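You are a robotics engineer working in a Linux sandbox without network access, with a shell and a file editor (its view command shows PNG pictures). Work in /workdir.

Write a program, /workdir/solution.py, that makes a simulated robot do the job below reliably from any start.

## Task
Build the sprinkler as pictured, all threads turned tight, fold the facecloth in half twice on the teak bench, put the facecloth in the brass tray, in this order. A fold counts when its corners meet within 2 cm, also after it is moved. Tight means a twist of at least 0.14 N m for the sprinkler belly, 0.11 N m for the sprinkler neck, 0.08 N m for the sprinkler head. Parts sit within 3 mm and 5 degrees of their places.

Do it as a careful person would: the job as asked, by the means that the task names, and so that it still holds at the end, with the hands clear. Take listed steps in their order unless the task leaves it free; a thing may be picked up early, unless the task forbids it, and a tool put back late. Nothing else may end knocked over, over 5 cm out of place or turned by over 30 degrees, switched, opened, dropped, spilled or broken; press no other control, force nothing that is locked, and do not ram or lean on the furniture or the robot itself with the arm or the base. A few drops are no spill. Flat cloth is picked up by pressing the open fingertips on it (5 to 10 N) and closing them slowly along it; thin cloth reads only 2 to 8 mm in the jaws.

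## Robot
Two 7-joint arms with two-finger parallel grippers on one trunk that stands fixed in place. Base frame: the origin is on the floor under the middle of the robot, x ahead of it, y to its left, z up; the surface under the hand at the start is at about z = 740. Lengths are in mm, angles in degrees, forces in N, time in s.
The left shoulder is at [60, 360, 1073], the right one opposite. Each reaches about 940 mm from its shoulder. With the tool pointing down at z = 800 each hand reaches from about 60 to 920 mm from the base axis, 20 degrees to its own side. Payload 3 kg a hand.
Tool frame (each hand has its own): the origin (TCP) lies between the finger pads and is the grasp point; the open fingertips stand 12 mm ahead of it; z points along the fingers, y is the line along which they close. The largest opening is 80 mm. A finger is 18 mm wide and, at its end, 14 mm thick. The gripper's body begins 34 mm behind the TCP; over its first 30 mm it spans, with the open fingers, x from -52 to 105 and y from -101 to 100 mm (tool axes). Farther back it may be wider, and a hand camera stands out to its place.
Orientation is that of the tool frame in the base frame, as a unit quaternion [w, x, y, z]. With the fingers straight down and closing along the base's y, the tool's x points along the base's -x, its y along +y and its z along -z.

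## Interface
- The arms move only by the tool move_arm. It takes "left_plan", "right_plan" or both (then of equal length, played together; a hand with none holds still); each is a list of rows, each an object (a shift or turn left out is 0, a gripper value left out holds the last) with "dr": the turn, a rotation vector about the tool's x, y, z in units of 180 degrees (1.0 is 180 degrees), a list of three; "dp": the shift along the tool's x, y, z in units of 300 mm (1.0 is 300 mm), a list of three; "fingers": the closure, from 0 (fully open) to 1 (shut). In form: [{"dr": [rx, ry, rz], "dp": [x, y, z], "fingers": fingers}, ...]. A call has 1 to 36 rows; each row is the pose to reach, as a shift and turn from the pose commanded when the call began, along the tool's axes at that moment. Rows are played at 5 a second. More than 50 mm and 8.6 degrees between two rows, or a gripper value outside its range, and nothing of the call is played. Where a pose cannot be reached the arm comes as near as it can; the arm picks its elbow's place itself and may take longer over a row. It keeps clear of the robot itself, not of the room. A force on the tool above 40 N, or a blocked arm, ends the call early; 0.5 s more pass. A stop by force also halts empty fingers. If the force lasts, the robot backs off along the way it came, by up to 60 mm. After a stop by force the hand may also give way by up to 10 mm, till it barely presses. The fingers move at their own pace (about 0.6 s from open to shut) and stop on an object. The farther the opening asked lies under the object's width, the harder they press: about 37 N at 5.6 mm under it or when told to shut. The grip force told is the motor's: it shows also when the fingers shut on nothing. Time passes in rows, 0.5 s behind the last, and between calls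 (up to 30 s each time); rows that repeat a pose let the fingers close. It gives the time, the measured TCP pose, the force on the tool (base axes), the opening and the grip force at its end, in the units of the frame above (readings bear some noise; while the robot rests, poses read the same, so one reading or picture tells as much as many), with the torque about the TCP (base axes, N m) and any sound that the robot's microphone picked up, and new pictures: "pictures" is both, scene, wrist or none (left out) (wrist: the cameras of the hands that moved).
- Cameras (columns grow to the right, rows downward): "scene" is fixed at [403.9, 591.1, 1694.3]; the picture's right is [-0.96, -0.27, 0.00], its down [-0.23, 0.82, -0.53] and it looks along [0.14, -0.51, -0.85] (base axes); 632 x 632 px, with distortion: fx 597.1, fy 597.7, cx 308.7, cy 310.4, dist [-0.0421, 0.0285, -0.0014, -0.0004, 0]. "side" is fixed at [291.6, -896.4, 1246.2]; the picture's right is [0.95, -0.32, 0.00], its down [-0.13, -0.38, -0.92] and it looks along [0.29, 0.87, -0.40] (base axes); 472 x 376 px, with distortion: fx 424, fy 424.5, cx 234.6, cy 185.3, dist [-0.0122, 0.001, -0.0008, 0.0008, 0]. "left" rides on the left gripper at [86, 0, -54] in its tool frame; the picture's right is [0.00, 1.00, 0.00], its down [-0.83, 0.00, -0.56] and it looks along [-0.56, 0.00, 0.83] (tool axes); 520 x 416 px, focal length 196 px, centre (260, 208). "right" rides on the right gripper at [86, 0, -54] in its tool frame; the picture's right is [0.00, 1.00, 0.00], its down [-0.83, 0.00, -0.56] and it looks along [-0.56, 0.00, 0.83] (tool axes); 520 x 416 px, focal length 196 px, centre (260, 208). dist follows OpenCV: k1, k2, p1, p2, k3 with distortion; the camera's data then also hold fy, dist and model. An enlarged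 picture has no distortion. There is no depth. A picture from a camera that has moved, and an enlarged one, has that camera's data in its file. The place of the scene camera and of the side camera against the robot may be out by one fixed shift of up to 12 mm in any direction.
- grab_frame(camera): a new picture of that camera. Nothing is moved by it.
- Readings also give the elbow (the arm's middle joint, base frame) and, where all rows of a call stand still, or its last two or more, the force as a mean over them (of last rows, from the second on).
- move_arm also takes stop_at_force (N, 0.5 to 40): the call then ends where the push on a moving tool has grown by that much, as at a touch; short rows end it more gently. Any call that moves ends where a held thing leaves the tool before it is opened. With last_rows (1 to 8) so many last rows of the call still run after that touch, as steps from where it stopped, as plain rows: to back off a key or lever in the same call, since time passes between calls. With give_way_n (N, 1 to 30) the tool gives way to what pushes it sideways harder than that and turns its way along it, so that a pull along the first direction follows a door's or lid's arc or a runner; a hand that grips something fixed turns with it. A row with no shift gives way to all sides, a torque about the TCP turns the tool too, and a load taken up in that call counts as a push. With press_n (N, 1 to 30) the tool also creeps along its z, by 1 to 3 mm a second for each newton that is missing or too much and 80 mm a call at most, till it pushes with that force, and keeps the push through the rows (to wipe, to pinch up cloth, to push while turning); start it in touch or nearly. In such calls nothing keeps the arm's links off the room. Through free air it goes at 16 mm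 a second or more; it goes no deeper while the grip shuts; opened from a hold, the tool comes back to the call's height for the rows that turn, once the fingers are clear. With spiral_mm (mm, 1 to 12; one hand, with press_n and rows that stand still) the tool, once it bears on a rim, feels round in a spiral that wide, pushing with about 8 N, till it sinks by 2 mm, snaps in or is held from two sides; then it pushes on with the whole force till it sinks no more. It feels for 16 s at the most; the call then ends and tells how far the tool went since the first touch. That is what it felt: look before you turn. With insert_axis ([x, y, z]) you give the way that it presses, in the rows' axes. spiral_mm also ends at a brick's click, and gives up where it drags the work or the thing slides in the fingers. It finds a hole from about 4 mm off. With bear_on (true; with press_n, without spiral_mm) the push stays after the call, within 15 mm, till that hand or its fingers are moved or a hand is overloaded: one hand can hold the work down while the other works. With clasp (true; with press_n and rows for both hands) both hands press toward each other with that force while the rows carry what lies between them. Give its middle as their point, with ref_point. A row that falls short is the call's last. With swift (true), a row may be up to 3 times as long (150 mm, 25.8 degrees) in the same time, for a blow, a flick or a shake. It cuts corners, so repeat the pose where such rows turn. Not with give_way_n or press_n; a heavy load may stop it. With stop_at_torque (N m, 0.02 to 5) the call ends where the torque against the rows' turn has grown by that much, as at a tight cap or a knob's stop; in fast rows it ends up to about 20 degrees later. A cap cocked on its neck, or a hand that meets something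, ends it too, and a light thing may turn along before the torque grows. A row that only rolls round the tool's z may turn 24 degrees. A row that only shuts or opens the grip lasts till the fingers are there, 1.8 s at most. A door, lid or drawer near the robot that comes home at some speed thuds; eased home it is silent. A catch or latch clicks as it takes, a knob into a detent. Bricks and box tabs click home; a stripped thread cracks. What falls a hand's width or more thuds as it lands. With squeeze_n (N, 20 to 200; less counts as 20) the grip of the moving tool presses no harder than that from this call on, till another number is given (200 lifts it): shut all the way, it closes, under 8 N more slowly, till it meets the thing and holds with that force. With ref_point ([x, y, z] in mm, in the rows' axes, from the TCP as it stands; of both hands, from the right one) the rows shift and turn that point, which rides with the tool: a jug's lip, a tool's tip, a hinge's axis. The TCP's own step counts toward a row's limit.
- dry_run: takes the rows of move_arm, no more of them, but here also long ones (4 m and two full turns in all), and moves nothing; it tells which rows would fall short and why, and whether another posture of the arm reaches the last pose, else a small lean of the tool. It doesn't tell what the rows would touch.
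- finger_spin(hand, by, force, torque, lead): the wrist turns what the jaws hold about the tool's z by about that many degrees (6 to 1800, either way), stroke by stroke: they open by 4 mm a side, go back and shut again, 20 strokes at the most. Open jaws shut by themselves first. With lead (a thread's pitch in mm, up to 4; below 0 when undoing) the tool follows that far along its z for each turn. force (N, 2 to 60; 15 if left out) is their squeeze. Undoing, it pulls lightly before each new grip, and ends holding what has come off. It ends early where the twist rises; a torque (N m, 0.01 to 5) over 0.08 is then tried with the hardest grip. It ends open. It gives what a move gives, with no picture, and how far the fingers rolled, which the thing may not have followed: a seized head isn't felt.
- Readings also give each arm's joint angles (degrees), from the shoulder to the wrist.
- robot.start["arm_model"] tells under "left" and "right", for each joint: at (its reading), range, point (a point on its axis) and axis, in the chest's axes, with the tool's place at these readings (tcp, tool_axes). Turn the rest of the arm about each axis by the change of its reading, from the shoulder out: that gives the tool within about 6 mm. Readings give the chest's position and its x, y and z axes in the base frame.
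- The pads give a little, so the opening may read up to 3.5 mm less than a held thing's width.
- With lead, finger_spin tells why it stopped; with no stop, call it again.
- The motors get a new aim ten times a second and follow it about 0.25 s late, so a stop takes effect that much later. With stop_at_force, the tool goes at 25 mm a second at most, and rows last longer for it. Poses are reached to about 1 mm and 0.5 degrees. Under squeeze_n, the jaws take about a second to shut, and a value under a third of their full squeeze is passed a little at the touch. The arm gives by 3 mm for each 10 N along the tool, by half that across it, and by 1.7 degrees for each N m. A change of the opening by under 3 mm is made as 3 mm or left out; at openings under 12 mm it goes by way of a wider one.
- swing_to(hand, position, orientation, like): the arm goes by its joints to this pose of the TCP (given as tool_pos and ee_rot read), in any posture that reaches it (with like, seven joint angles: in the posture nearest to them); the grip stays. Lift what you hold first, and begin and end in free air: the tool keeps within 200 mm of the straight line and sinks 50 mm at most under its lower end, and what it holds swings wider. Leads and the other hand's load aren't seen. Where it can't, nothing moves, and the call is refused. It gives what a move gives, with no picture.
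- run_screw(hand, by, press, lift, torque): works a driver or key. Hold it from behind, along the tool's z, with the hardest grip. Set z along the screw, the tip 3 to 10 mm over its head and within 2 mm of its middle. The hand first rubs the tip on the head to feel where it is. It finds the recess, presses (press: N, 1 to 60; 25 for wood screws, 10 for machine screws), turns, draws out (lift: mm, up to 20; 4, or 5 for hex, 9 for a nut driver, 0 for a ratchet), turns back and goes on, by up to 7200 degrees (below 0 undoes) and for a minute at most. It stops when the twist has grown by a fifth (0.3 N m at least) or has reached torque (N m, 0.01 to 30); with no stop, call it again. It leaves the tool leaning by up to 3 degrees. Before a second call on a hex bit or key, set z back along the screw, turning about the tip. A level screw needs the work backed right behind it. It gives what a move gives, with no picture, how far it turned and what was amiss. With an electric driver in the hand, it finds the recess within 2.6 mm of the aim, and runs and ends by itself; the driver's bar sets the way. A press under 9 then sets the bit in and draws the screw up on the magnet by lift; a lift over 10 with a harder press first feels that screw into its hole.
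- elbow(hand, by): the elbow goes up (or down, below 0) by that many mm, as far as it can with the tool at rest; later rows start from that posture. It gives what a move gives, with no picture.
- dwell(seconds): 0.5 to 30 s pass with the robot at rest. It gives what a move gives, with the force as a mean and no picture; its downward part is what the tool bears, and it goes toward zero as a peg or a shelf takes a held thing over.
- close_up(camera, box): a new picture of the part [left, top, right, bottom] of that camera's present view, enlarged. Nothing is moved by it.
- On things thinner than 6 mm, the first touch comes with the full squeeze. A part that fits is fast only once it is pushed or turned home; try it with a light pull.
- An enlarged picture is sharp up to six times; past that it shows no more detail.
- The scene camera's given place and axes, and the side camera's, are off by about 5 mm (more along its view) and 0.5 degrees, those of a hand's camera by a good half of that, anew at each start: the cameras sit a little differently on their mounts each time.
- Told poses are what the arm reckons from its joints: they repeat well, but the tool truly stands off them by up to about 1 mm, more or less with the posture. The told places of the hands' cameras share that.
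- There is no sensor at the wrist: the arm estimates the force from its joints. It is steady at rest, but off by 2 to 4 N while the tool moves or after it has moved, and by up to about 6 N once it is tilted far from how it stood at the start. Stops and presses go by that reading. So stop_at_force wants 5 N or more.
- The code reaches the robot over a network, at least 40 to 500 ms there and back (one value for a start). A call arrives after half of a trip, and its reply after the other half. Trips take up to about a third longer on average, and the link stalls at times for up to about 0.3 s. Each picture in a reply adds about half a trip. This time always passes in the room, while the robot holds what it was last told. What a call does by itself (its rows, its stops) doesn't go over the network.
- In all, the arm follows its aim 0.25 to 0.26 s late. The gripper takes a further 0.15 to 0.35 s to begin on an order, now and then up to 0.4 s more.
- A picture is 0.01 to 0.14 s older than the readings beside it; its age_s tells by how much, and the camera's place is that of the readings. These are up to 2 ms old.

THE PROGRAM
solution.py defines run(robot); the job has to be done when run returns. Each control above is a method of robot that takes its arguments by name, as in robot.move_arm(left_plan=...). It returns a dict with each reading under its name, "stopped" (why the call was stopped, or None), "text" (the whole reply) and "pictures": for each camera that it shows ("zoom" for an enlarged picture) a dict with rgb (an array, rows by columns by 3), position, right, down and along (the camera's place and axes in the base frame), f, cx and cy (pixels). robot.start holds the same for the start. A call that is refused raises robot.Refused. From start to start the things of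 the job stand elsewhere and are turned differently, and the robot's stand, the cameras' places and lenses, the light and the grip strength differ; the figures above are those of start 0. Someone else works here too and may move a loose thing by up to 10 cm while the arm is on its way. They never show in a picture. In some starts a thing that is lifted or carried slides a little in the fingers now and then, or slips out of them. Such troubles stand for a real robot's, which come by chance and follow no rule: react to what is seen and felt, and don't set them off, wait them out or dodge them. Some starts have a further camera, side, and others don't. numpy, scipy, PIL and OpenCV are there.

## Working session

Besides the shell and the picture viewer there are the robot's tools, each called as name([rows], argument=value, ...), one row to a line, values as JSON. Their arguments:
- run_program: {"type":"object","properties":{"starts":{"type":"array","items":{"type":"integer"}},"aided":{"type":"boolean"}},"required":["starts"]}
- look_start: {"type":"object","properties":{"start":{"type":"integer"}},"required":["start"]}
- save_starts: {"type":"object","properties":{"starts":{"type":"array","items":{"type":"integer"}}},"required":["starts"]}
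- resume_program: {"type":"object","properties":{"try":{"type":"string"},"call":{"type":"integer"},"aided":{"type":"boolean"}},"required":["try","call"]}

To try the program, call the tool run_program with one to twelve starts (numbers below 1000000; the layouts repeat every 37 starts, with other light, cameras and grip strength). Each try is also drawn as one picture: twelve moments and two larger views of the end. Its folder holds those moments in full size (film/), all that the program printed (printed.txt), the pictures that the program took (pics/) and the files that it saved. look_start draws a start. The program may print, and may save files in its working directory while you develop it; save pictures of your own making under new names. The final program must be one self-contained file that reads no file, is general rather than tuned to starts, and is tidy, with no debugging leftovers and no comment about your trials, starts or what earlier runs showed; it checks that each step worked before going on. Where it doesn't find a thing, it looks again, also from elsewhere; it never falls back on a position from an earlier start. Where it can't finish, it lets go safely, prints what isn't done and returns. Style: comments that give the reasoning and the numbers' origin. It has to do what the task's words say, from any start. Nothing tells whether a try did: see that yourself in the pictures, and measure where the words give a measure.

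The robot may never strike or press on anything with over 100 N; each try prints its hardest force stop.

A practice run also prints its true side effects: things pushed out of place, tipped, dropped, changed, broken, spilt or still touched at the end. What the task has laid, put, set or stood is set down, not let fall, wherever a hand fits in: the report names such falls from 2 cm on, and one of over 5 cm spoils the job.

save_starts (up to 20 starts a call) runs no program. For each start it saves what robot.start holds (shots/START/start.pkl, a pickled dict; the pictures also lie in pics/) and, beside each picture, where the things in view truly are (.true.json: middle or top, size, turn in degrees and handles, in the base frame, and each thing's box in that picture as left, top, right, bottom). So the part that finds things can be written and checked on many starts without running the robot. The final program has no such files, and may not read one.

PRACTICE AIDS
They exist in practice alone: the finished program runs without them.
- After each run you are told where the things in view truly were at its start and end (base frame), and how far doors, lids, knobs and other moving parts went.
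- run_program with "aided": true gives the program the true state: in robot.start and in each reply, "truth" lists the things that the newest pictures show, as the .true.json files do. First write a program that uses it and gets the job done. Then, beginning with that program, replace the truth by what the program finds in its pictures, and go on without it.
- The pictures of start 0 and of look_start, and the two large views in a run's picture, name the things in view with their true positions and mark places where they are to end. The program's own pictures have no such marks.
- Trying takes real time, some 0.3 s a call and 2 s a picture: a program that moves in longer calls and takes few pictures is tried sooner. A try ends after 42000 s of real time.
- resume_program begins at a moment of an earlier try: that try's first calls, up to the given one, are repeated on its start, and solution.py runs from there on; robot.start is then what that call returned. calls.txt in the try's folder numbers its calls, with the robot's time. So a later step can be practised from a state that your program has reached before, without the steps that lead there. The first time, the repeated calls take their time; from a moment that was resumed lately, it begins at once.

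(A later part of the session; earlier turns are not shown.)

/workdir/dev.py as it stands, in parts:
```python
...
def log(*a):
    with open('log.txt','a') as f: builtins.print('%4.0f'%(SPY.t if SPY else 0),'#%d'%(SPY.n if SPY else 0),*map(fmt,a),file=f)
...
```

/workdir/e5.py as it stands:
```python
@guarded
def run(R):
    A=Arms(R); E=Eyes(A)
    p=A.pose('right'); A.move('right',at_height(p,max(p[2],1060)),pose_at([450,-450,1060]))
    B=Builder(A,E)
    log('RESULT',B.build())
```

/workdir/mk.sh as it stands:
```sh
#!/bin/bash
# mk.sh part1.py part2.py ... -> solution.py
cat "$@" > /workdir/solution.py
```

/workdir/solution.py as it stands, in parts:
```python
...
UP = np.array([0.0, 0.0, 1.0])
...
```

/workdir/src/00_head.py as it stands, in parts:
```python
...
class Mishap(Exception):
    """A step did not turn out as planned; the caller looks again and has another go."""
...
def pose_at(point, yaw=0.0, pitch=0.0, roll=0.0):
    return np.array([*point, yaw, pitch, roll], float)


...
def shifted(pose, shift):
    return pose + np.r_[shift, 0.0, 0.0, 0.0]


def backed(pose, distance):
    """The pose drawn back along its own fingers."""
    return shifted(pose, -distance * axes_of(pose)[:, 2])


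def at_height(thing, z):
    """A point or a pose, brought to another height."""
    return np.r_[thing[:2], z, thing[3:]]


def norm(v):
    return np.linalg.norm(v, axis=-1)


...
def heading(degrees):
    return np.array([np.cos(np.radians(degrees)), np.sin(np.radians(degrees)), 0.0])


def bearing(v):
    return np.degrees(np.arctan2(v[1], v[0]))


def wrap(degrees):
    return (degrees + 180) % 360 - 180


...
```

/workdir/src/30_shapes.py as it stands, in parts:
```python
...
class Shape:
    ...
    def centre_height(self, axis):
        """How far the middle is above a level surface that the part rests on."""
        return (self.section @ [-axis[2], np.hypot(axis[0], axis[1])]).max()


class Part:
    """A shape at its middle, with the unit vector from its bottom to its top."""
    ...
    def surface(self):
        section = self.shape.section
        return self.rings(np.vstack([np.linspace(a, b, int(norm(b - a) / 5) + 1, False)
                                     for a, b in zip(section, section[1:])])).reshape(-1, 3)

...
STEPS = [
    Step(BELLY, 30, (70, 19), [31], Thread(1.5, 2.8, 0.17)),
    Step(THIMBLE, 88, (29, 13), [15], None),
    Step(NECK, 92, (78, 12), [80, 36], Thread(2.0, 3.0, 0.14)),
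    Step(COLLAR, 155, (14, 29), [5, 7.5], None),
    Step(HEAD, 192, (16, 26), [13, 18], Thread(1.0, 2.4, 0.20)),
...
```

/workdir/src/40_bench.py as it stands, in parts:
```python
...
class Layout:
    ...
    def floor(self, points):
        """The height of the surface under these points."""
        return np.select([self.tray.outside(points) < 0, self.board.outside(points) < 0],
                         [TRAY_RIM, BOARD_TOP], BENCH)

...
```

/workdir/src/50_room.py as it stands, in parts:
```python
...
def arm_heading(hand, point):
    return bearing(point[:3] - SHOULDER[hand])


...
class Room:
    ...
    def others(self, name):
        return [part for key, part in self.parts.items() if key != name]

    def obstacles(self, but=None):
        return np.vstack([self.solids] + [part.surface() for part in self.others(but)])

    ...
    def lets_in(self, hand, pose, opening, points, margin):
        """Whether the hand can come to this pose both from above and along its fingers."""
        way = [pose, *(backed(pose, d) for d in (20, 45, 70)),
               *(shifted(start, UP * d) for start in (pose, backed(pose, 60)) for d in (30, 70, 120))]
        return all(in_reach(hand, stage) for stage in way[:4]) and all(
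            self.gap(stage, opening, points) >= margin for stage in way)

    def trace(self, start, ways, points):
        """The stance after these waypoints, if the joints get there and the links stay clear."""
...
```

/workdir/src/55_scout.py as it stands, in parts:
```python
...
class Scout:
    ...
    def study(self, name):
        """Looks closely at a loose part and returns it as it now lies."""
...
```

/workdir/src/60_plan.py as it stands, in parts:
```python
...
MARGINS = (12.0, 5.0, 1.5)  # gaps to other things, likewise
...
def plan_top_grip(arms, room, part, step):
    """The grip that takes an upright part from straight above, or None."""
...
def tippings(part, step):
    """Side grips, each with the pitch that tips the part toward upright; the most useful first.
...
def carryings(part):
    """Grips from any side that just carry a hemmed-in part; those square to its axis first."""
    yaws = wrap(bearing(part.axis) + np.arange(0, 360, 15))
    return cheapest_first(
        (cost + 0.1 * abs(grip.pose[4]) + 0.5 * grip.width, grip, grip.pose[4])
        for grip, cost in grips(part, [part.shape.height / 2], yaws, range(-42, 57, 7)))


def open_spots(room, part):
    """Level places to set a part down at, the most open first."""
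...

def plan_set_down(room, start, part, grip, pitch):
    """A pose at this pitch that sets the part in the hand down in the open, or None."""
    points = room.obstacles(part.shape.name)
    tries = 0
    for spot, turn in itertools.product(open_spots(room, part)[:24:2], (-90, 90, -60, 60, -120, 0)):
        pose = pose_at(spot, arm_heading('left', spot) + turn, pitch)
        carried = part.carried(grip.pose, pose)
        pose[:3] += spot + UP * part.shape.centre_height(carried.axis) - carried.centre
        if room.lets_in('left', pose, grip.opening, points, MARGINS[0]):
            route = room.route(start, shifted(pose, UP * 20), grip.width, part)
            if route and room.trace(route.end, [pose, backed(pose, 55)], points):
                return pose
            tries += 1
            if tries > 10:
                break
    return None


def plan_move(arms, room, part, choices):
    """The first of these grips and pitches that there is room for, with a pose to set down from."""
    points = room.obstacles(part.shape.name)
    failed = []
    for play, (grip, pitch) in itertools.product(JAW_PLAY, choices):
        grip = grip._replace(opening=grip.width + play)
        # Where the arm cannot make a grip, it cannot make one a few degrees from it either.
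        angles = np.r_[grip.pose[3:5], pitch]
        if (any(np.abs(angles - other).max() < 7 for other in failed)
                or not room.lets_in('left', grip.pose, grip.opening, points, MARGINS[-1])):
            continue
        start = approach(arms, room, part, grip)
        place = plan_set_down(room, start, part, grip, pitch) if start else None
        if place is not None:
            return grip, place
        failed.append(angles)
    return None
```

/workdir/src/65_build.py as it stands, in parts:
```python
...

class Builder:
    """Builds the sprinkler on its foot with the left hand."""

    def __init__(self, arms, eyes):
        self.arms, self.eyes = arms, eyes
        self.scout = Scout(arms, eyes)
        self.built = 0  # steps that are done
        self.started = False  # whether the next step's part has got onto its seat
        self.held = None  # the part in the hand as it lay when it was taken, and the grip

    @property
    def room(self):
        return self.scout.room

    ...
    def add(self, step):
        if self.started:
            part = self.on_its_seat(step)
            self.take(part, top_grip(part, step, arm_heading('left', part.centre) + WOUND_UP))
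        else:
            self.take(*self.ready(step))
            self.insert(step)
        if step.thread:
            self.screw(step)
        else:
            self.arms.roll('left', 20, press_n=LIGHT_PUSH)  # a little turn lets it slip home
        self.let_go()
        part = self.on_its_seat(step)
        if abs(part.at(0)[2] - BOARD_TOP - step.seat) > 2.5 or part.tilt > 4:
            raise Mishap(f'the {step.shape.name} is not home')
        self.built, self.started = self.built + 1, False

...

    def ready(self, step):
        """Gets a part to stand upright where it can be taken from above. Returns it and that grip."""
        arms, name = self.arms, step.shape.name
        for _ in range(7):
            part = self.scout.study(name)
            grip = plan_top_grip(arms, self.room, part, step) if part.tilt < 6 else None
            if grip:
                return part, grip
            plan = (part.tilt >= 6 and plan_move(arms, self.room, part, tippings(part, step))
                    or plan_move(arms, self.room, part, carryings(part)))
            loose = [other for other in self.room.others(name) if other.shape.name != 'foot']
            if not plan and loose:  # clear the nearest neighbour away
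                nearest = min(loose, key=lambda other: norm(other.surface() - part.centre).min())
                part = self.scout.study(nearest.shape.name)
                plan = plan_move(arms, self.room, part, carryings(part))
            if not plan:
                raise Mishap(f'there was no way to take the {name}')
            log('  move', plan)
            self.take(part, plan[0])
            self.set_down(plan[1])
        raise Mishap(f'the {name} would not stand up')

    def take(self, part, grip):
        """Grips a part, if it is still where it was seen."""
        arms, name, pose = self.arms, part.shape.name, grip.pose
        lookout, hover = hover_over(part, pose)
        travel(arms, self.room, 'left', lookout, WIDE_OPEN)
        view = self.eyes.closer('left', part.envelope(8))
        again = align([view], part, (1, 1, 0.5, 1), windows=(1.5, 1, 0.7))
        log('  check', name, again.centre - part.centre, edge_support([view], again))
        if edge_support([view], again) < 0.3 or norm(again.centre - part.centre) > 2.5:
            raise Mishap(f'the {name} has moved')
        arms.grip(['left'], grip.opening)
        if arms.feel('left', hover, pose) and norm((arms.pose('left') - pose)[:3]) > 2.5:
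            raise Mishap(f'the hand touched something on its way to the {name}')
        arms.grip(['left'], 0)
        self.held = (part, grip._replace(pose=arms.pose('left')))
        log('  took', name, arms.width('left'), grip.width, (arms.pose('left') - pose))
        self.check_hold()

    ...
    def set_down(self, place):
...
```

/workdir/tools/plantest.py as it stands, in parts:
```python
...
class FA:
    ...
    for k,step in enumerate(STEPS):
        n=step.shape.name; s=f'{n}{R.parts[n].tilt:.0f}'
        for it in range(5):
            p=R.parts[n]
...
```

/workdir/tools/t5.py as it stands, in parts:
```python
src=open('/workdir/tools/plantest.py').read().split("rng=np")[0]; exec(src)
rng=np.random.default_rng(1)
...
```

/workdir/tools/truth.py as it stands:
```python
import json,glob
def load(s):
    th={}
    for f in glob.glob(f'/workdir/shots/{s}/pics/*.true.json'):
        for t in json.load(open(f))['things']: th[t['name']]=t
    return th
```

```bash
cd /workdir && python3 - <<'E'
p='src/60_plan.py'; s=open(p).read()
old=s[s.index("def plan_set_down"):s.index("def plan_move")]
new='''def plan_set_down(room, start, part, grip, pitch):
    """A pose at this pitch that sets the part in the hand down in the open, or None."""
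    points = room.obstacles(part.shape.name)
    # The wrist pitches best across the arm, and a lying part with its top to the left is the
    # easiest to stand up.
    turns = [-90, 90, -60, 60, -120, 0]
    axis = part.carried(grip.pose, pose_at(grip.pose[:3], 0, pitch)).axis
    if axis[2] < 0.5:
        turns.sort(key=lambda turn: abs(wrap(bearing(axis) + turn - 90)))
    tries = 0
    for spot, turn in itertools.product(open_spots(room, part)[:24:2], turns):
        pose = pose_at(spot, arm_heading('left', spot) + turn, pitch)
        carried = part.carried(grip.pose, pose)
        pose[:3] += spot + UP * part.shape.centre_height(carried.axis) - carried.centre
        if room.lets_in('left', pose, grip.opening, points, MARGINS[0]):
            route = room.route(start, shifted(pose, UP * 20), grip.width, part)
            if route and room.trace(route.end, [pose, backed(pose, 55)], points):
                return pose
            tries += 1
            if tries > 10:
                break
    return None


'''
s=s.replace(old,new)
open(p,'w').write(s)

p='src/65_build.py'; s=open(p).read()
old=s[s.index("    def ready(self, step):"):s.index("    def take(self, part, grip):")]
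new='''    def ready(self, step):
        """Gets a part to stand upright where it can be taken from above. Returns it and that grip."""
        name = step.shape.name
        for _ in range(7):
            part = self.scout.study(name)
            grip = plan_top_grip(self.arms, self.room, part, step) if part.tilt < 6 else None
            if grip:
                return part, grip
            if not self.shift(part, step):  # clear the nearest neighbour away
                loose = [other for other in self.room.others(name) if other.shape.name != 'foot']
                loose.sort(key=lambda other: norm(other.surface() - part.centre).min())
                if not (loose and self.shift(self.scout.study(loose[0].shape.name))):
                    raise Mishap(f'there was no way to take the {name}')
        raise Mishap(f'the {name} would not stand up')

    def shift(self, part, step=None):
        """Sets a part down in the open; for a step, nearer upright. Returns whether there was a way."""
        plan = (step and part.tilt >= 6 and plan_move(self.arms, self.room, part, tippings(part, step))
                or plan_move(self.arms, self.room, part, carryings(part)))
        log('  move', plan)
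        if plan:
            self.take(part, plan[0])
            self.set_down(plan[1])
        return bool(plan)

    def clear_round_the_foot(self):
        """Moves the last parts off, where the hand could not get at them beside the tall neck."""
        for step in STEPS[3:]:
            part = self.room.parts.get(step.shape.name)
            if part and norm((part.centre - self.room.parts['foot'].centre)[:2]) < CROWDED:
                self.shift(self.scout.study(step.shape.name), step)

'''
s=s.replace(old,new)
s=s.replace("""        else:
            self.take(*self.ready(step))
""","""        else:
            if self.built < 3:
                self.clear_round_the_foot()
            self.take(*self.ready(step))
""")
s=s.replace("""

class Builder:""","""CROWDED = 125  # nearer to the foot than this, the hand's body may not fit in beside the stack


class Builder:""")
open(p,'w').write(s)

p='tools/plantest.py'; s=open(p).read()
s=s.replace("""        n=step.shape.name; s=f'{n}{R.parts[n].tilt:.0f}'
""","""        for s2 in STEPS[3:]*(k<3):
            p=R.parts[s2.shape.name]
            if norm((p.centre-R.parts['foot'].centre)[:2])<CROWDED:
                plan=(p.tilt>=6 and plan_move(FA(p),R,p,tippings(p,s2))) or plan_move(FA(p),R,p,carryings(p))
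                out.append(f'[{s2.shape.name}{p.tilt:.0f} {"ok" if plan else "no"}]')
                if plan:
                    q=p.carried(plan[0].pose,plan[1]); rest=min(s2.shape.rests,key=lambda r:abs(r-q.tilt)); ax=np.sin(np.radians(rest))*heading(bearing(q.axis))+np.cos(np.radians(rest))*UP
                    R.parts[s2.shape.name]=Part(s2.shape,at_height(q.centre,R.layout.floor(q.centre)+s2.shape.centre_height(ax)),ax)
        n=step.shape.name; s=f'{n}{R.parts[n].tilt:.0f}'
""")
open(p,'w').write(s)
E
(python3 tools/plantest.py 2 0,1,3,4,5,6,7,8,9,10,11,12,13,14,15,16,17 > v/p1.txt &  python3 tools/plantest.py 2 19,20,21,22,23,24,25,26,27,28,29,30,31,32,33,34,35,36 > v/p2.txt; wait); cat v/p1.txt v/p2.txt | sed 's/,w[0-9]*+14//g'
```

```text
0 belly99>(-40,59)0 0
1 [collar0 ok] belly99>(48,-43)8 thimble76>(0,0)76>(52,-24)0 neck96>(-14,-14)96>(-32,62)0 4
3 belly99>(-24,67)8 neck96>(44,-52)0 collar27>(16,-11)0 2
4 belly99>(-36,63)0 neck96>(21,21)96>(-32,62)0 head134>(36,-22)76>(-32,43)0 4
5 belly99>(0,0)99>(-28,63)8 neck96>(-32,64)0 collar0>(7,7)0 head0>(21,21)0 8
6 [head0 ok] belly102>(0,0)102>(-36,63)0 neck96>(7,7)96>(-32,62)0 collar25>(12,37)0 5
7 belly99>(-36,63)0 neck96>(0,0)96>(-32,62)0 2
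8 belly99>(-20,64)15 thimble180>(36,-32)112>(-16,18)76>(-24,52)0 neck96>(48,-48)0 collar0>(14,14)0 head180>(56,-32)92>(52,-34)8 6
9 belly99>(0,0)99>(-36,63)0 neck96>(0,0)96>(-32,62)0 collar32>(24,-8)0 head2 4
10 [collar0 ok] belly99>(52,-39)8 neck96>(-7,-7)96>(-32,62)0 4
11 [collar0 ok] belly99>(44,-40)15 thimble76>(28,28)76>(-24,52)0 neck96>(-32,64)0 head94>(35,35)94>(52,-34)8 6
12 [head0 ok] belly99>(0,0)99>(-36,63)0 thimble0>(7,7)0 neck96>(-28,-28)96>(-32,62)0 collar23>(-24,-1)0 10
13 [collar0 ok] thimble76>(0,0)76>(-24,52)0 neck96>(-32,64)0 head0>(14,14)0 3
14 [head0 ok] belly99>(0,0)99>(-36,63)0 thimble76>(0,0)76>(-24,52)0 neck96>(-32,64)0 collar0>(-7,-7)0 5
15 belly99>(48,-43)8 thimble0>(14,14)0 neck96>(0,0)96>(-32,62)0 collar0>(21,21)0 head75>(0,0)75>(52,-23)0 6
16 [collar0 ok] belly99>(48,-43)8 thimble0>(7,7)0 neck91>(-7,-7)91>(-32,62)0 head180>(56,-32)92>(52,-34)8 9
17 [collar0 ok] [head0 ok] belly99>(44,-40)15 thimble0>(21,21)0 neck96>(-14,-14)96>(52,-42)0 5
19 belly99>(-36,63)0 neck96>(48,-40)8 1
20 thimble0>(0,0)0 neck96>(-7,-7)96>(-32,62)0 collar0>(14,14)0 head0>(7,7)0 9
21 [collar0 ok] [head0 ok] belly99>(52,-39)8 neck94>(21,21)94>(-32,62)0 3
22 belly99>(52,-39)8 neck96>(48,-48)0 1
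23 [collar0 ok] belly99>(52,-39)8 thimble76>(21,21)76>(52,-24)0 neck96>(0,0)96>(-32,62)0 head180>(48,-32)100>(52,-34)8 6
24 [collar0 ok] belly99>(0,0)99>(-20,64)15 neck96>(-32,64)0 2
25 thimble0>(14,14)0 neck96>(40,-41)15 head0>(7,7)0 7
26 belly99>(52,-39)8 thimble0>(7,7)0 neck96>(-32,64)0 collar45>(24,54)15 head0>(7,7)0 8
27 [collar0 ok] head0>(7,7)0 3
28 [collar0 ok] [head180 ok] belly99>(0,0)99>(-24,60)15 neck96>(-32,64)0 head94>(-28,58)8 5
29 neck96>(0,0)96>(-32,62)0 collar33>(4,37)0 2
30 belly99>(44,-40)15 thimble0>(-28,-28)0 neck96>(-28,60)8 collar0>(21,21)0 6
31 belly99>(14,14)99>(-36,63)0 2
32 belly99>(48,-36)15 thimble0>(-7,-7)0 head0>(7,7)0 6
33 belly99>(52,-39)8 neck96>(48,-48)0 1
34 belly99>(-28,63)8 neck96>(-14,-14)96>(-32,62)0 collar46>(44,-2)0 head75>(0,0)75>(-32,43)0 5
35 belly99>(-32,59)8 thimble76>(7,7)76>(52,-24)0 neck96>(-16,65)15 collar27>(-28,-1)0 head180>(-32,56)92>(-20,59)15 5
36 belly99>(-36,63)0 neck96>(21,21)96>(-32,62)0 3
```

```bash
cd /workdir && ./mk.sh src/*.py dev.py e5.py && python3 -c "import ast;ast.parse(open('solution.py').read())"
```

```text
(no output)
```

run_program(starts=[4,8,9,11,23,35,12,13,15,21], aided=true)

```text
start 4: the program ran to its end; ended at 879 s after 535 calls; force stops 0; side effects: none; picture: runs/026_start4/film.png
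truly, at the start (base frame, mm): sprinkler foot middle [492.0, 117.0, 769.0], turned -73.0 degrees; sieve thimble middle [352.0, 147.0, 752.0], turned -178.0 degrees; petal collar middle [316.0, 86.0, 745.0], turned -83.0 degrees; sprinkler belly middle [499.0, 199.0, 776.0], turned -107.0 degrees; sprinkler neck middle [566.0, 136.0, 761.0], turned 146.0 degrees; sprinkler head middle [383.0, 317.0, 755.0], turned 179.0 degrees; facecloth middle [583.0, -523.0, 760.0], its own corners [[561.0, -424.0, 773.0], [649.0, -425.0, 743.0], [645.0, -484.0, 747.0], [464.0, -555.0, 746.0]], 29% lying open; teak bench top [683.0, 28.0, 740.0], turned -90.0 degrees; towel tray top [462.0, -83.0, 744.0], turned -91.0 degrees; sprinkler board middle [509.0, 153.0, 745.0], turned -89.0 degrees; brass tray middle [462.0, -83.0, 749.0], turned -91.0 degrees; sprinkler leaflet middle [817.0, 83.0, 873.0], turned -84.0 degrees
truly, at the end (base frame, mm): sprinkler foot middle [501.0, 116.0, 769.0], turned 66.0 degrees; sieve thimble middle [501.0, 116.0, 850.0], turned 144.0 degrees; petal collar middle [502.0, 116.0, 910.0], turned -17.0 degrees; sprinkler belly middle [501.0, 116.0, 816.0], turned -121.0 degrees; sprinkler neck middle [501.0, 116.0, 896.0], turned -152.0 degrees; sprinkler head middle [501.0, 116.0, 955.0], turned 105.0 degrees; facecloth middle [583.0, -523.0, 760.0], its own corners [[561.0, -424.0, 773.0], [649.0, -425.0, 743.0], [645.0, -484.0, 747.0], [464.0, -555.0, 746.0]], 29% lying open; teak bench top [683.0, 28.0, 740.0], turned -90.0 degrees; towel tray top [462.0, -83.0, 744.0], turned -91.0 degrees; sprinkler board middle [510.0, 152.0, 745.0], turned -89.0 degrees; brass tray middle [462.0, -83.0, 749.0], turned -91.0 degrees; sprinkler leaflet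 middle [817.0, 83.0, 873.0], turned -84.0 degrees

start 8: the program ran to its end; ended at 993 s after 619 calls; force stops 0; side effects: none; picture: runs/026_start8/film.png
truly, at the start (base frame, mm): sprinkler foot middle [486.0, 247.0, 769.0], turned 90.0 degrees; sieve thimble middle [304.0, 350.0, 752.0], turned -159.0 degrees; petal collar middle [567.0, 356.0, 755.0], turned -159.0 degrees; sprinkler belly middle [572.0, 251.0, 776.0], turned 172.0 degrees; sprinkler neck middle [457.0, 167.0, 761.0], turned -38.0 degrees; sprinkler head middle [296.0, 164.0, 753.0], turned 156.0 degrees; facecloth middle [590.0, -379.0, 761.0], its own corners [[573.0, -278.0, 772.0], [662.0, -291.0, 743.0], [643.0, -340.0, 749.0], [469.0, -396.0, 749.0]], 27% lying open; teak bench top [683.0, 128.0, 740.0], turned -90.0 degrees; towel tray top [524.0, -41.0, 744.0], turned -94.0 degrees; sprinkler leaflet middle [815.0, 180.0, 873.0], turned -83.0 degrees; sprinkler board middle [492.0, 269.0, 745.0], turned -88.0 degrees; brass tray middle [524.0, -41.0, 749.0], turned -94.0 degrees
truly, at the end (base frame, mm): sprinkler foot middle [489.0, 249.0, 769.0], turned 179.0 degrees; sieve thimble middle [489.0, 249.0, 850.0], turned 168.0 degrees; petal collar middle [489.0, 249.0, 910.0], turned -113.0 degrees; sprinkler belly middle [489.0, 249.0, 816.0], turned 20.0 degrees; sprinkler neck middle [489.0, 249.0, 896.0], turned 16.0 degrees; sprinkler head middle [489.0, 249.0, 955.0], turned -15.0 degrees; facecloth middle [590.0, -379.0, 761.0], its own corners [[573.0, -278.0, 772.0], [662.0, -291.0, 743.0], [643.0, -340.0, 749.0], [469.0, -396.0, 749.0]], 27% lying open; teak bench top [683.0, 128.0, 740.0], turned -90.0 degrees; towel tray top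 [524.0, -41.0, 744.0], turned -94.0 degrees; sprinkler board middle [493.0, 269.0, 745.0], turned -88.0 degrees; sprinkler leaflet middle [815.0, 180.0, 873.0], turned -83.0 degrees; brass tray middle [524.0, -41.0, 749.0], turned -94.0 degrees
Sprinkler: the thimble is not properly in the hand.

start 9: the program ran to its end; ended at 818 s after 518 calls; force stops 0; side effects: none; picture: runs/026_start9/film.png
truly, at the start (base frame, mm): sprinkler foot middle [577.0, 184.0, 769.0], turned -15.0 degrees; sieve thimble middle [527.0, 280.0, 762.0], turned -18.0 degrees; petal collar middle [434.0, 223.0, 752.0], turned 155.0 degrees; sprinkler belly middle [697.0, 212.0, 776.0], turned -81.0 degrees; sprinkler neck middle [696.0, 153.0, 761.0], turned -38.0 degrees; sprinkler head middle [427.0, 300.0, 753.0], turned -108.0 degrees; facecloth middle [730.0, -378.0, 760.0], its own corners [[729.0, -265.0, 765.0], [814.0, -305.0, 743.0], [790.0, -355.0, 748.0], [614.0, -367.0, 748.0]], 28% lying open; teak bench top [783.0, 78.0, 740.0], turned -90.0 degrees; towel tray top [619.0, -31.0, 744.0], turned -90.0 degrees; sprinkler board middle [588.0, 207.0, 745.0], turned -90.0 degrees; brass tray middle [619.0, -31.0, 749.0], turned -90.0 degrees; sprinkler leaflet middle [941.0, 63.0, 873.0], turned -105.0 degrees
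truly, at the end (base frame, mm): sprinkler foot middle [581.0, 180.0, 769.0], turned 111.0 degrees; sieve thimble middle [580.0, 180.0, 850.0], turned -13.0 degrees; petal collar middle [580.0, 180.0, 910.0], turned -101.0 degrees; sprinkler belly middle [581.0, 180.0, 816.0], turned 51.0 degrees; sprinkler neck middle [581.0, 180.0, 896.0], turned 179.0 degrees; sprinkler head middle [581.0, 180.0, 955.0], turned 3.0 degrees; facecloth middle [730.0, -378.0, 760.0], its own corners [[729.0, -265.0, 765.0], [814.0, -305.0, 743.0], [790.0, -355.0, 748.0], [614.0, -367.0, 748.0]], 28% lying open; teak bench top [783.0, 78.0, 740.0], turned -90.0 degrees; towel tray top [619.0, -31.0, 744.0], turned -90.0 degrees; sprinkler board middle [589.0, 207.0, 745.0], turned -90.0 degrees; brass tray middle [619.0, -31.0, 749.0], turned -90.0 degrees; sprinkler leaflet middle [941.0, 63.0, 873.0], turned -105.0 degrees

start 11: the program ran to its end; ended at 474 s after 274 calls; force stops 0; side effects: sprinkler belly is still touched; picture: runs/026_start11/film.png
truly, at the start (base frame, mm): sprinkler foot middle [416.0, 247.0, 769.0], turned 89.0 degrees; sieve thimble middle [275.0, 377.0, 749.0], turned 77.0 degrees; petal collar middle [345.0, 300.0, 755.0], turned 78.0 degrees; sprinkler belly middle [560.0, 372.0, 776.0], turned 62.0 degrees; sprinkler neck middle [486.0, 349.0, 761.0], turned 49.0 degrees; sprinkler head middle [248.0, 256.0, 753.0], turned -29.0 degrees; facecloth middle [504.0, -325.0, 761.0], its own corners [[499.0, -218.0, 770.0], [587.0, -252.0, 743.0], [562.0, -296.0, 749.0], [380.0, -331.0, 747.0]], 26% lying open; teak bench top [633.0, 178.0, 740.0], turned -90.0 degrees; towel tray top [452.0, -3.0, 744.0], turned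 -86.0 degrees; sprinkler board middle [438.0, 307.0, 745.0], turned -90.0 degrees; sprinkler leaflet middle [791.0, 184.0, 873.0], turned -91.0 degrees; brass tray middle [452.0, -3.0, 749.0], turned -86.0 degrees
truly, at the end (base frame, mm): sprinkler foot middle [415.0, 249.0, 769.0], turned 85.0 degrees; sieve thimble middle [275.0, 377.0, 749.0], turned 77.0 degrees; petal collar middle [424.0, 400.0, 755.0], turned 45.0 degrees; sprinkler belly middle [416.0, 247.0, 822.0], turned -73.0 degrees; sprinkler neck middle [486.0, 349.0, 761.0], turned 49.0 degrees; sprinkler head middle [248.0, 256.0, 753.0], turned -29.0 degrees; facecloth middle [504.0, -325.0, 761.0], its own corners [[499.0, -218.0, 770.0], [587.0, -252.0, 743.0], [562.0, -296.0, 749.0], [380.0, -331.0, 747.0]], 26% lying open; teak bench top [633.0, 178.0, 740.0], turned -90.0 degrees; towel tray top [452.0, -3.0, 744.0], turned -86.0 degrees; sprinkler board middle [438.0, 307.0, 745.0], turned -90.0 degrees; brass tray middle [452.0, -3.0, 749.0], turned -86.0 degrees; sprinkler leaflet middle [791.0, 184.0, 873.0], turned -91.0 degrees
Sprinkler: stopped in row 1 (left hand): the held thing left the tool; the commanded pose is now the measured one.
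Sprinkler: the collar is not properly in the hand.
Sprinkler: stopped in row 5 (left hand): the held thing left the tool; the commanded pose is now the measured one.
Sprinkler: the belly did not go in.

start 23: the program ran to its end; ended at 866 s after 552 calls; force stops 0; side effects: none; picture: runs/026_start23/film.png
truly, at the start (base frame, mm): sprinkler foot middle [429.0, 280.0, 769.0], turned 86.0 degrees; sieve thimble middle [283.0, 267.0, 749.0], turned -78.0 degrees; petal collar middle [375.0, 349.0, 755.0], turned -92.0 degrees; sprinkler belly middle [530.0, 311.0, 776.0], turned -92.0 degrees; sprinkler neck middle [407.0, 398.0, 761.0], turned -53.0 degrees; sprinkler head middle [310.0, 507.0, 753.0], turned -9.0 degrees; facecloth middle [564.0, -273.0, 761.0], its own corners [[520.0, -177.0, 775.0], [616.0, -169.0, 743.0], [592.0, -229.0, 766.0], [452.0, -315.0, 747.0]], 29% lying open; teak bench top [633.0, 228.0, 740.0], turned -90.0 degrees; towel tray top [411.0, 95.0, 744.0], turned -89.0 degrees; sprinkler board middle [445.0, 356.0, 745.0], turned -89.0 degrees; brass tray middle [411.0, 95.0, 749.0], turned -89.0 degrees; sprinkler leaflet middle [757.0, 225.0, 873.0], turned -90.0 degrees
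truly, at the end (base frame, mm): sprinkler foot middle [430.0, 277.0, 769.0], turned -78.0 degrees; sieve thimble middle [430.0, 278.0, 850.0], turned 177.0 degrees; petal collar middle [498.0, 571.0, 745.0], turned -5.0 degrees; sprinkler belly middle [430.0, 277.0, 816.0], turned -17.0 degrees; sprinkler neck middle [430.0, 277.0, 896.0], turned -123.0 degrees; sprinkler head middle [310.0, 507.0, 753.0], turned -9.0 degrees; facecloth middle [564.0, -273.0, 761.0], its own corners [[520.0, -177.0, 775.0], [616.0, -169.0, 743.0], [592.0, -229.0, 766.0], [452.0, -315.0, 747.0]], 29% lying open; teak bench top [633.0, 228.0, 740.0], turned -90.0 degrees; towel tray top [411.0, 95.0, 744.0], turned -89.0 degrees; sprinkler board middle [445.0, 356.0, 745.0], turned -89.0 degrees; brass tray middle [411.0, 95.0, 749.0], turned -89.0 degrees; sprinkler leaflet middle [757.0, 225.0, 873.0], turned -90.0 degrees
Sprinkler: stopped in row 2 (left hand): the held thing left the tool; the commanded pose is now the measured one.
Sprinkler: stopped in row 3 (left hand): the held thing left the tool; the commanded pose is now the measured one.
Sprinkler: stopped in row 3 (left hand): the held thing left the tool; the commanded pose is now the measured one.
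Sprinkler: there was no place to see the foot from.

start 35: the program ran to its end; ended at 1363 s after 765 calls; force stops 0; side effects: none; picture: runs/026_start35/film.png
truly, at the start (base frame, mm): sprinkler foot middle [517.0, 328.0, 769.0], turned 78.0 degrees; sieve thimble middle [376.0, 404.0, 749.0], turned -92.0 degrees; petal collar middle [401.0, 474.0, 751.0], turned 124.0 degrees; sprinkler belly middle [641.0, 440.0, 776.0], turned 64.0 degrees; sprinkler neck middle [656.0, 350.0, 761.0], turned 32.0 degrees; sprinkler head middle [542.0, 511.0, 753.0], turned -156.0 degrees; facecloth middle [706.0, -310.0, 762.0], its own corners [[689.0, -210.0, 770.0], [774.0, -217.0, 743.0], [768.0, -267.0, 745.0], [584.0, -333.0, 749.0]], 27% lying open; teak bench top [733.0, 228.0, 740.0], turned -90.0 degrees; towel tray top [529.0, 85.0, 744.0], turned -83.0 degrees; sprinkler board middle [538.0, 357.0, 745.0], turned -90.0 degrees; brass tray middle [529.0, 85.0, 749.0], turned -83.0 degrees; sprinkler leaflet middle [846.0, 201.0, 873.0], turned -85.0 degrees
truly, at the end (base frame, mm): sprinkler foot middle [529.0, 327.0, 769.0], turned 146.0 degrees; sieve thimble middle [529.0, 327.0, 850.0], turned 15.0 degrees; petal collar middle [529.0, 327.0, 910.0], turned 109.0 degrees; sprinkler belly middle [529.0, 327.0, 816.0], turned 49.0 degrees; sprinkler neck middle [529.0, 327.0, 896.0], turned 150.0 degrees; sprinkler head middle [529.0, 327.0, 955.0], turned -92.0 degrees; facecloth middle [706.0, -310.0, 762.0], its own corners [[689.0, -210.0, 770.0], [774.0, -217.0, 743.0], [768.0, -267.0, 745.0], [584.0, -333.0, 749.0]], 27% lying open; teak bench top [733.0, 228.0, 740.0], turned -90.0 degrees; towel tray top [529.0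, 85.0, 744.0], turned -83.0 degrees; sprinkler board middle [539.0, 357.0, 745.0], turned -90.0 degrees; brass tray middle [529.0, 85.0, 749.0], turned -83.0 degrees; sprinkler leaflet middle [846.0, 201.0, 873.0], turned -85.0 degrees
Sprinkler: stopped in row 3 (left hand): the held thing left the tool; the commanded pose is now the measured one.
Sprinkler: stopped in row 3 (left hand): the held thing left the tool; the commanded pose is now the measured one.

start 12: the program ran to its end; ended at 1053 s after 565 calls; force stops 0; side effects: none; picture: runs/026_start12/film.png
truly, at the start (base frame, mm): sprinkler foot middle [460.0, 154.0, 769.0], turned 162.0 degrees; sieve thimble middle [349.0, 272.0, 762.0], turned -113.0 degrees; petal collar middle [545.0, 327.0, 750.0], turned 149.0 degrees; sprinkler belly middle [597.0, 175.0, 776.0], turned 95.0 degrees; sprinkler neck middle [449.0, 240.0, 761.0], turned -167.0 degrees; sprinkler head middle [343.0, 118.0, 763.0], turned 119.0 degrees; facecloth middle [591.0, -431.0, 761.0], its own corners [[513.0, -338.0, 764.0], [612.0, -318.0, 743.0], [612.0, -373.0, 750.0], [495.0, -483.0, 743.0]], 28% lying open; teak bench top [683.0, 78.0, 740.0], turned -90.0 degrees; towel tray top [496.0, -64.0, 744.0], turned -81.0 degrees; sprinkler board middle [488.0, 207.0, 745.0], turned -90.0 degrees; brass tray middle [496.0, -64.0, 749.0], turned -81.0 degrees; sprinkler leaflet middle [827.0, 47.0, 873.0], turned -98.0 degrees
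truly, at the end (base frame, mm): sprinkler foot middle [472.0, 150.0, 769.0], turned 128.0 degrees; sieve thimble middle [472.0, 150.0, 850.0], turned 167.0 degrees; petal collar middle [472.0, 150.0, 910.0], turned -162.0 degrees; sprinkler belly middle [472.0, 150.0, 816.0], turned -116.0 degrees; sprinkler neck middle [472.0, 150.0, 896.0], turned -58.0 degrees; sprinkler head middle [472.0, 150.0, 955.0], turned 161.0 degrees; facecloth middle [591.0, -431.0, 761.0], its own corners [[513.0, -338.0, 764.0], [612.0, -318.0, 743.0], [612.0, -373.0, 750.0], [495.0, -483.0, 743.0]], 28% lying open; teak bench top [683.0, 78.0, 740.0], turned -90.0 degrees; towel tray top [496.0, -64.0, 744.0], turned -81.0 degrees; sprinkler board middle [488.0, 206.0, 745.0], turned -90.0 degrees; brass tray middle [496.0, -64.0, 749.0], turned -81.0 degrees; sprinkler leaflet middle [827.0, 47.0, 873.0], turned -98.0 degrees

start 13: the program ran to its end; ended at 953 s after 507 calls; force stops 0; side effects: none; picture: runs/026_start13/film.png
truly, at the start (base frame, mm): sprinkler foot middle [533.0, 267.0, 769.0], turned 115.0 degrees; sieve thimble middle [520.0, 433.0, 749.0], turned 151.0 degrees; petal collar middle [415.0, 264.0, 755.0], turned 97.0 degrees; sprinkler belly middle [582.0, 364.0, 786.0], turned -92.0 degrees; sprinkler neck middle [448.0, 344.0, 761.0], turned 107.0 degrees; sprinkler head middle [335.0, 294.0, 763.0], turned -123.0 degrees; facecloth middle [643.0, -323.0, 760.0], its own corners [[617.0, -225.0, 770.0], [701.0, -219.0, 743.0], [685.0, -282.0, 751.0], [527.0, -353.0, 748.0]], 29% lying open; teak bench top [683.0, 178.0, 740.0], turned -90.0 degrees; towel tray top [504.0, -3.0, 744.0], turned -99.0 degrees; sprinkler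 leaflet middle [816.0, 163.0, 873.0], turned -94.0 degrees; brass tray middle [504.0, -3.0, 749.0], turned -99.0 degrees; sprinkler board middle [480.0, 312.0, 745.0], turned -92.0 degrees
truly, at the end (base frame, mm): sprinkler foot middle [536.0, 265.0, 769.0], turned 20.0 degrees; sieve thimble middle [536.0, 265.0, 850.0], turned -50.0 degrees; petal collar middle [536.0, 265.0, 910.0], turned 177.0 degrees; sprinkler belly middle [536.0, 265.0, 816.0], turned 169.0 degrees; sprinkler neck middle [536.0, 265.0, 896.0], turned -61.0 degrees; sprinkler head middle [536.0, 265.0, 955.0], turned 2.0 degrees; facecloth middle [643.0, -323.0, 760.0], its own corners [[617.0, -225.0, 770.0], [701.0, -219.0, 743.0], [685.0, -282.0, 751.0], [527.0, -353.0, 748.0]], 29% lying open; teak bench top [683.0, 178.0, 740.0], turned -90.0 degrees; towel tray top [504.0, -3.0, 744.0], turned -99.0 degrees; sprinkler board middle [481.0, 312.0, 745.0], turned -92.0 degrees; sprinkler leaflet middle [816.0, 163.0, 873.0], turned -94.0 degrees; brass tray middle [504.0, -3.0, 749.0], turned -99.0 degrees

start 15: the program ran to its end; ended at 1020 s after 569 calls; force stops 0; side effects: none; picture: runs/026_start15/film.png
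truly, at the start (base frame, mm): sprinkler foot middle [458.0, 245.0, 769.0], turned -90.0 degrees; sieve thimble middle [331.0, 338.0, 762.0], turned -111.0 degrees; petal collar middle [296.0, 260.0, 755.0], turned -155.0 degrees; sprinkler belly middle [523.0, 353.0, 776.0], turned -72.0 degrees; sprinkler neck middle [424.0, 340.0, 761.0], turned -31.0 degrees; sprinkler head middle [368.0, 438.0, 752.0], turned 132.0 degrees; facecloth middle [593.0, -316.0, 760.0], its own corners [[546.0, -213.0, 763.0], [635.0, -211.0, 743.0], [632.0, -261.0, 753.0], [490.0, -341.0, 743.0]], 28% lying open; teak bench top [633.0, 178.0, 740.0], turned -90.0 degrees; towel tray top [424.0, 50.0, 744.0], turned -93.0 degrees; sprinkler leaflet middle [736.0, 172.0, 873.0], turned -92.0 degrees; sprinkler board middle [438.0, 307.0, 745.0], turned -90.0 degrees; brass tray middle [424.0, 50.0, 749.0], turned -93.0 degrees
truly, at the end (base frame, mm): sprinkler foot middle [473.0, 239.0, 769.0], turned -157.0 degrees; sieve thimble middle [473.0, 240.0, 850.0], turned -167.0 degrees; petal collar middle [473.0, 240.0, 910.0], turned -117.0 degrees; sprinkler belly middle [473.0, 239.0, 816.0], turned 78.0 degrees; sprinkler neck middle [473.0, 239.0, 896.0], turned -75.0 degrees; sprinkler head middle [473.0, 239.0, 955.0], turned 64.0 degrees; facecloth middle [593.0, -316.0, 760.0], its own corners [[546.0, -213.0, 763.0], [635.0, -211.0, 743.0], [632.0, -261.0, 753.0], [490.0, -341.0, 743.0]], 28% lying open; teak bench top [633.0, 178.0, 740.0], turned -90.0 degrees; towel tray top [424.0, 50.0, 744.0], turned -93.0 degrees; sprinkler board middle [439.0, 306.0, 745.0], turned -90.0 degrees; sprinkler leaflet middle [736.0, 172.0, 873.0], turned -92.0 degrees; brass tray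 middle [424.0, 50.0, 749.0], turned -93.0 degrees

start 21: the program ran to its end; ended at 1005 s after 537 calls; force stops 0; side effects: none; picture: runs/026_start21/film.png
truly, at the start (base frame, mm): sprinkler foot middle [495.0, 368.0, 769.0], turned -75.0 degrees; sieve thimble middle [437.0, 447.0, 762.0], turned -19.0 degrees; petal collar middle [511.0, 445.0, 755.0], turned -129.0 degrees; sprinkler belly middle [583.0, 423.0, 776.0], turned 159.0 degrees; sprinkler neck middle [578.0, 344.0, 763.0], turned 157.0 degrees; sprinkler head middle [403.0, 326.0, 763.0], turned 52.0 degrees; facecloth middle [681.0, -278.0, 761.0], its own corners [[667.0, -171.0, 768.0], [755.0, -194.0, 743.0], [740.0, -242.0, 747.0], [563.0, -284.0, 746.0]], 27% lying open; teak bench top [683.0, 228.0, 740.0], turned -90.0 degrees; towel tray top [480.0, 93.0, 744.0], turned -90.0 degrees; sprinkler board middle [488.0, 357.0, 745.0], turned -90.0 degrees; brass tray middle [480.0, 93.0, 749.0], turned -90.0 degrees; sprinkler leaflet middle [829.0, 282.0, 873.0], turned -86.0 degrees
truly, at the end (base frame, mm): sprinkler foot middle [499.0, 368.0, 769.0], turned 9.0 degrees; sieve thimble middle [499.0, 369.0, 850.0], turned -27.0 degrees; petal collar middle [500.0, 369.0, 910.0], turned -123.0 degrees; sprinkler belly middle [499.0, 368.0, 816.0], turned 80.0 degrees; sprinkler neck middle [499.0, 368.0, 896.0], turned 122.0 degrees; sprinkler head middle [499.0, 368.0, 955.0], turned 47.0 degrees; facecloth middle [681.0, -278.0, 761.0], its own corners [[667.0, -171.0, 768.0], [755.0, -194.0, 743.0], [740.0, -242.0, 747.0], [563.0, -284.0, 746.0]], 27% lying open; teak bench top [683.0, 228.0, 740.0], turned -90.0 degrees; towel tray top [480.0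, 93.0, 744.0], turned -90.0 degrees; sprinkler board middle [488.0, 357.0, 745.0], turned -90.0 degrees; sprinkler leaflet middle [829.0, 282.0, 873.0], turned -86.0 degrees; brass tray middle [480.0, 93.0, 749.0], turned -90.0 degrees
```

```bash
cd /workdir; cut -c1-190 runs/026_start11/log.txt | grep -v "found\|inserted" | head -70
```

```text
  13 #19   layout -401 661
  32 #27   mount [-0.3 -1.7 6.3] [0.06 -0.04 -0.01] foot[416 247 769] t0 az-22 err[-0.47 0.16 0]/0 0.69
  32 #27   layout -399 649.5
  70 #36    ! [left hand out of reach, approached as far as the arm can: row 1]
  70 #37   study collar[345 300 756] t1 az140 err[-0.32 0.01 0.54]/0 0.59 turned 0.52
  70 #38   move [[[345.5 299.3 764.5 -39.5 7 0] 29 43] [464.5 556.5 754.2 -63.9 7 0]]
  81 #42   check collar [-0.08 0.1 -0.27] 0.59
  89 #45   took collar 28.7 29 [-0.03 -0.21 -0.17 -0.06 0.14 -0.13]
  91 #46    ! [stopped in row 1 (left hand): the held thing left the tool; the commanded pose is now the measured one]
  91 #46 PRINT Sprinkler: stopped in row 1 (left hand): the held thing left the tool; the commanded pose is now the measured one.
 110 #72   layout -399 653.5
 159 #81    ! [left hand out of reach, approached as far as the arm can: row 1]
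 159 #82   study collar[344 299 756] t1 az-105 err[-0.73 0.31 0.76]/0 0.65 turned 0.56
 159 #83   move [[[345.3 299.6 764.7 -165 -7 0] 29.1 43.1] [463.5 558.5 754.3 -63.9 -7 0]]
 166 #86   check collar [0.03 -0.11 -0.2] 0.57
 174 #89   took collar 0 29.1 [-0.73 -0.2 -0.09 -0.06 -0.41 0.07]
 174 #89 PRINT Sprinkler: the collar is not properly in the hand.
 197 #115   layout -399 653.5
 236 #118    ! [left hand out of reach, approached as far as the arm can: row 1]
 244 #123   study collar[405 330 755] t0 az-172 err[-0.55 -0 0.38]/0 0.59 turned 0.5
 244 #124   move [[[405.5 330 764.4 7.5 0 0] 29 43] [464 557.5 754 -63.9 0 0]]
 254 #127   check collar [0.07 -0.19 -0.16] 0.55
 261 #130   took collar 28.3 29 [-0.05 0.2 0.72 0.18 0.13 -0.22]
 264 #132    ! [stopped in row 5 (left hand): the held thing left the tool; the commanded pose is now the measured one]
 264 #132 PRINT Sprinkler: stopped in row 5 (left hand): the held thing left the tool; the commanded pose is now the measured one.
 284 #158   layout -399 653.5
 330 #164    ! [left hand out of reach, approached as far as the arm can: row 1]
 330 #165   study belly[559 372 776] t98 az136 err[-0.95 -0.15 0.41]/99 0.52 turned 0.3
 330 #166   move [[[560.9 370 780.4 -44.1 -36 0] 58 72] [431.1 624.6 772.9 -54.1 62.2 0]]
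 338 #169   check belly [-0.06 -0.44 -0.29] 0.45
 346 #172   took belly 55.7 58 [-0.02 0.46 -0.06 0.28 -0.33 -0.37]
 356 #176   set down [0.22 -0.03 0.74 -0.18 0.07 -0.25] 55.7
 373 #186   study belly[428 627 776] t0 az-104 err[-0.36 -0.33 0.15]/0 0.5 turned 0.29
 377 #190   check belly [-0.02 0.14 -0.07] 0.45
 385 #193   took belly 19.2 19 [-0.33 -0.22 -0.15 -0.01 -0.21 -0.15]
 398 #198   stack foot[415 247 769] t0 az138 err[-0.5 -0.04 0.44]/0 [-0.08 -0.5 0.44] [0.43 0.42]
 398 #199   in hand [0.26 0.41 -1.7] 0.39 0.18
 474 #274 PRINT Sprinkler: the belly did not go in.
 474 #274 RESULT False
```

```bash
cd /workdir && for s in 23 35 8; do echo == $s; grep -B4 -A1 "PRINT" runs/026_start$s/log.txt | cut -c1-170; done
```

```text
== 23
  63 #38   move [[[374.9 348.3 764 -135.2 0 0] 29 43] [499 570.5 754.4 -64.4 0 0]]
  74 #41   check collar [-0.06 -0.13 0.01] 0.57
  81 #44   took collar 29.3 29 [-0.15 -0.13 0.19 -0.01 0.26 -0.02]
  83 #45    ! [stopped in row 2 (left hand): the held thing left the tool; the commanded pose is now the measured one]
  83 #45 PRINT Sprinkler: stopped in row 2 (left hand): the held thing left the tool; the commanded pose is now the measured one.
  83 #46    ! [stopped in row 1 (left hand): the held thing left the tool; the commanded pose is now the measured one]
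--
 517 #319   move [[[407.9 397.2 765.4 -53 0 0] 20.6 34.6] [359 675.5 755.3 136.5 0 0]]
 526 #322   check neck [-0.48 0.27 -0.13] 0.53
 534 #325   took neck 20 20.6 [0.15 -0.14 -0.25 0.17 0 0]
 536 #326    ! [stopped in row 3 (left hand): the held thing left the tool; the commanded pose is now the measured one]
 536 #326 PRINT Sprinkler: stopped in row 3 (left hand): the held thing left the tool; the commanded pose is now the measured one.
 550 #352   layout -399 650
--
 580 #359   move [[[425.2 379.4 765.4 -51.1 0 0] 17.2 31.2] [363.3 669.9 755.3 136.4 0 0]]
 588 #362   check neck [0.25 -0.02 0.07] 0.54
 594 #365   took neck 15.9 17.2 [-0.05 -0.18 0.09 -0.05 -0.05 -0.1]
 596 #366    ! [stopped in row 3 (left hand): the held thing left the tool; the commanded pose is now the measured one]
 596 #366 PRINT Sprinkler: stopped in row 3 (left hand): the held thing left the tool; the commanded pose is now the measured one.
 611 #392   layout -399 650
--
 838 #526     twist {} -0.02 [-0.05 -0.01 -0.1 0.03 0.05 -0.04] 920.9 22.3
 848 #537     twist {'press_n': 13} 0.09 [0.05 0.11 0.11 0.09 0.09 0.11] 918.6 12.2
 853 #543     twist {'press_n': 17} 0.11 [-0.01 0.09 0.07 0.18 0.25 0.08] 917.7 12.5
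 866 #551    ! [left hand out of reach, approached as far as the arm can: row 1]
 866 #552 PRINT Sprinkler: there was no place to see the foot from.
 866 #552 RESULT False
== 35
 115 #55   study belly[428 672 776] t0 az-105 err[0.07 -0.8 -0.32]/0 0.49 turned 0.28
 119 #59   check belly [-0.1 0.14 0.01] 0.44
 127 #62   took belly 19.2 19 [-0.15 -0.64 0.52 -0 0.1 -0.05]
 128 #63    ! [stopped in row 3 (left hand): the held thing left the tool; the commanded pose is now the measured one]
 128 #63 PRINT Sprinkler: stopped in row 3 (left hand): the held thing left the tool; the commanded pose is now the measured one.
 139 #69    ! [left hand out of reach, approached as far as the arm can: row 1]
--
 704 #368   study neck[425 676 795] t0 az-27 err[-0.26 -0.06 0.63]/0 0.51 turned 0
 706 #371   check neck [-0.27 -0.26 0.03] 0.43
 715 #374   took neck 12.2 12 [0.24 0.37 -0.53 -0.05 0.07 0.36]
 716 #375    ! [stopped in row 3 (left hand): the held thing left the tool; the commanded pose is now the measured one]
 716 #375 PRINT Sprinkler: stopped in row 3 (left hand): the held thing left the tool; the commanded pose is now the measured one.
 727 #381    ! [left hand out of reach, approached as far as the arm can: row 1]
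== 8
 253 #165   study thimble[305 350 752] t180 az155 err[0.57 0.07 0.4]/180 0.62 turned 0.56
 253 #166   move [[[304.3 353.5 759.7 95 52 0] 19.8 33.8] [481.3 549.1 756.6 114.8 -15.8 0]]
 260 #169   check thimble [0.38 -0.38 -0.14] 0.71
 267 #172   took thimble 0 19.8 [0.34 0.14 0.63 -0.24 -0.14 -0.03]
 267 #172 PRINT Sprinkler: the thimble is not properly in the hand.
 277 #178    ! [left hand out of reach, approached as far as the arm can: row 1]
```

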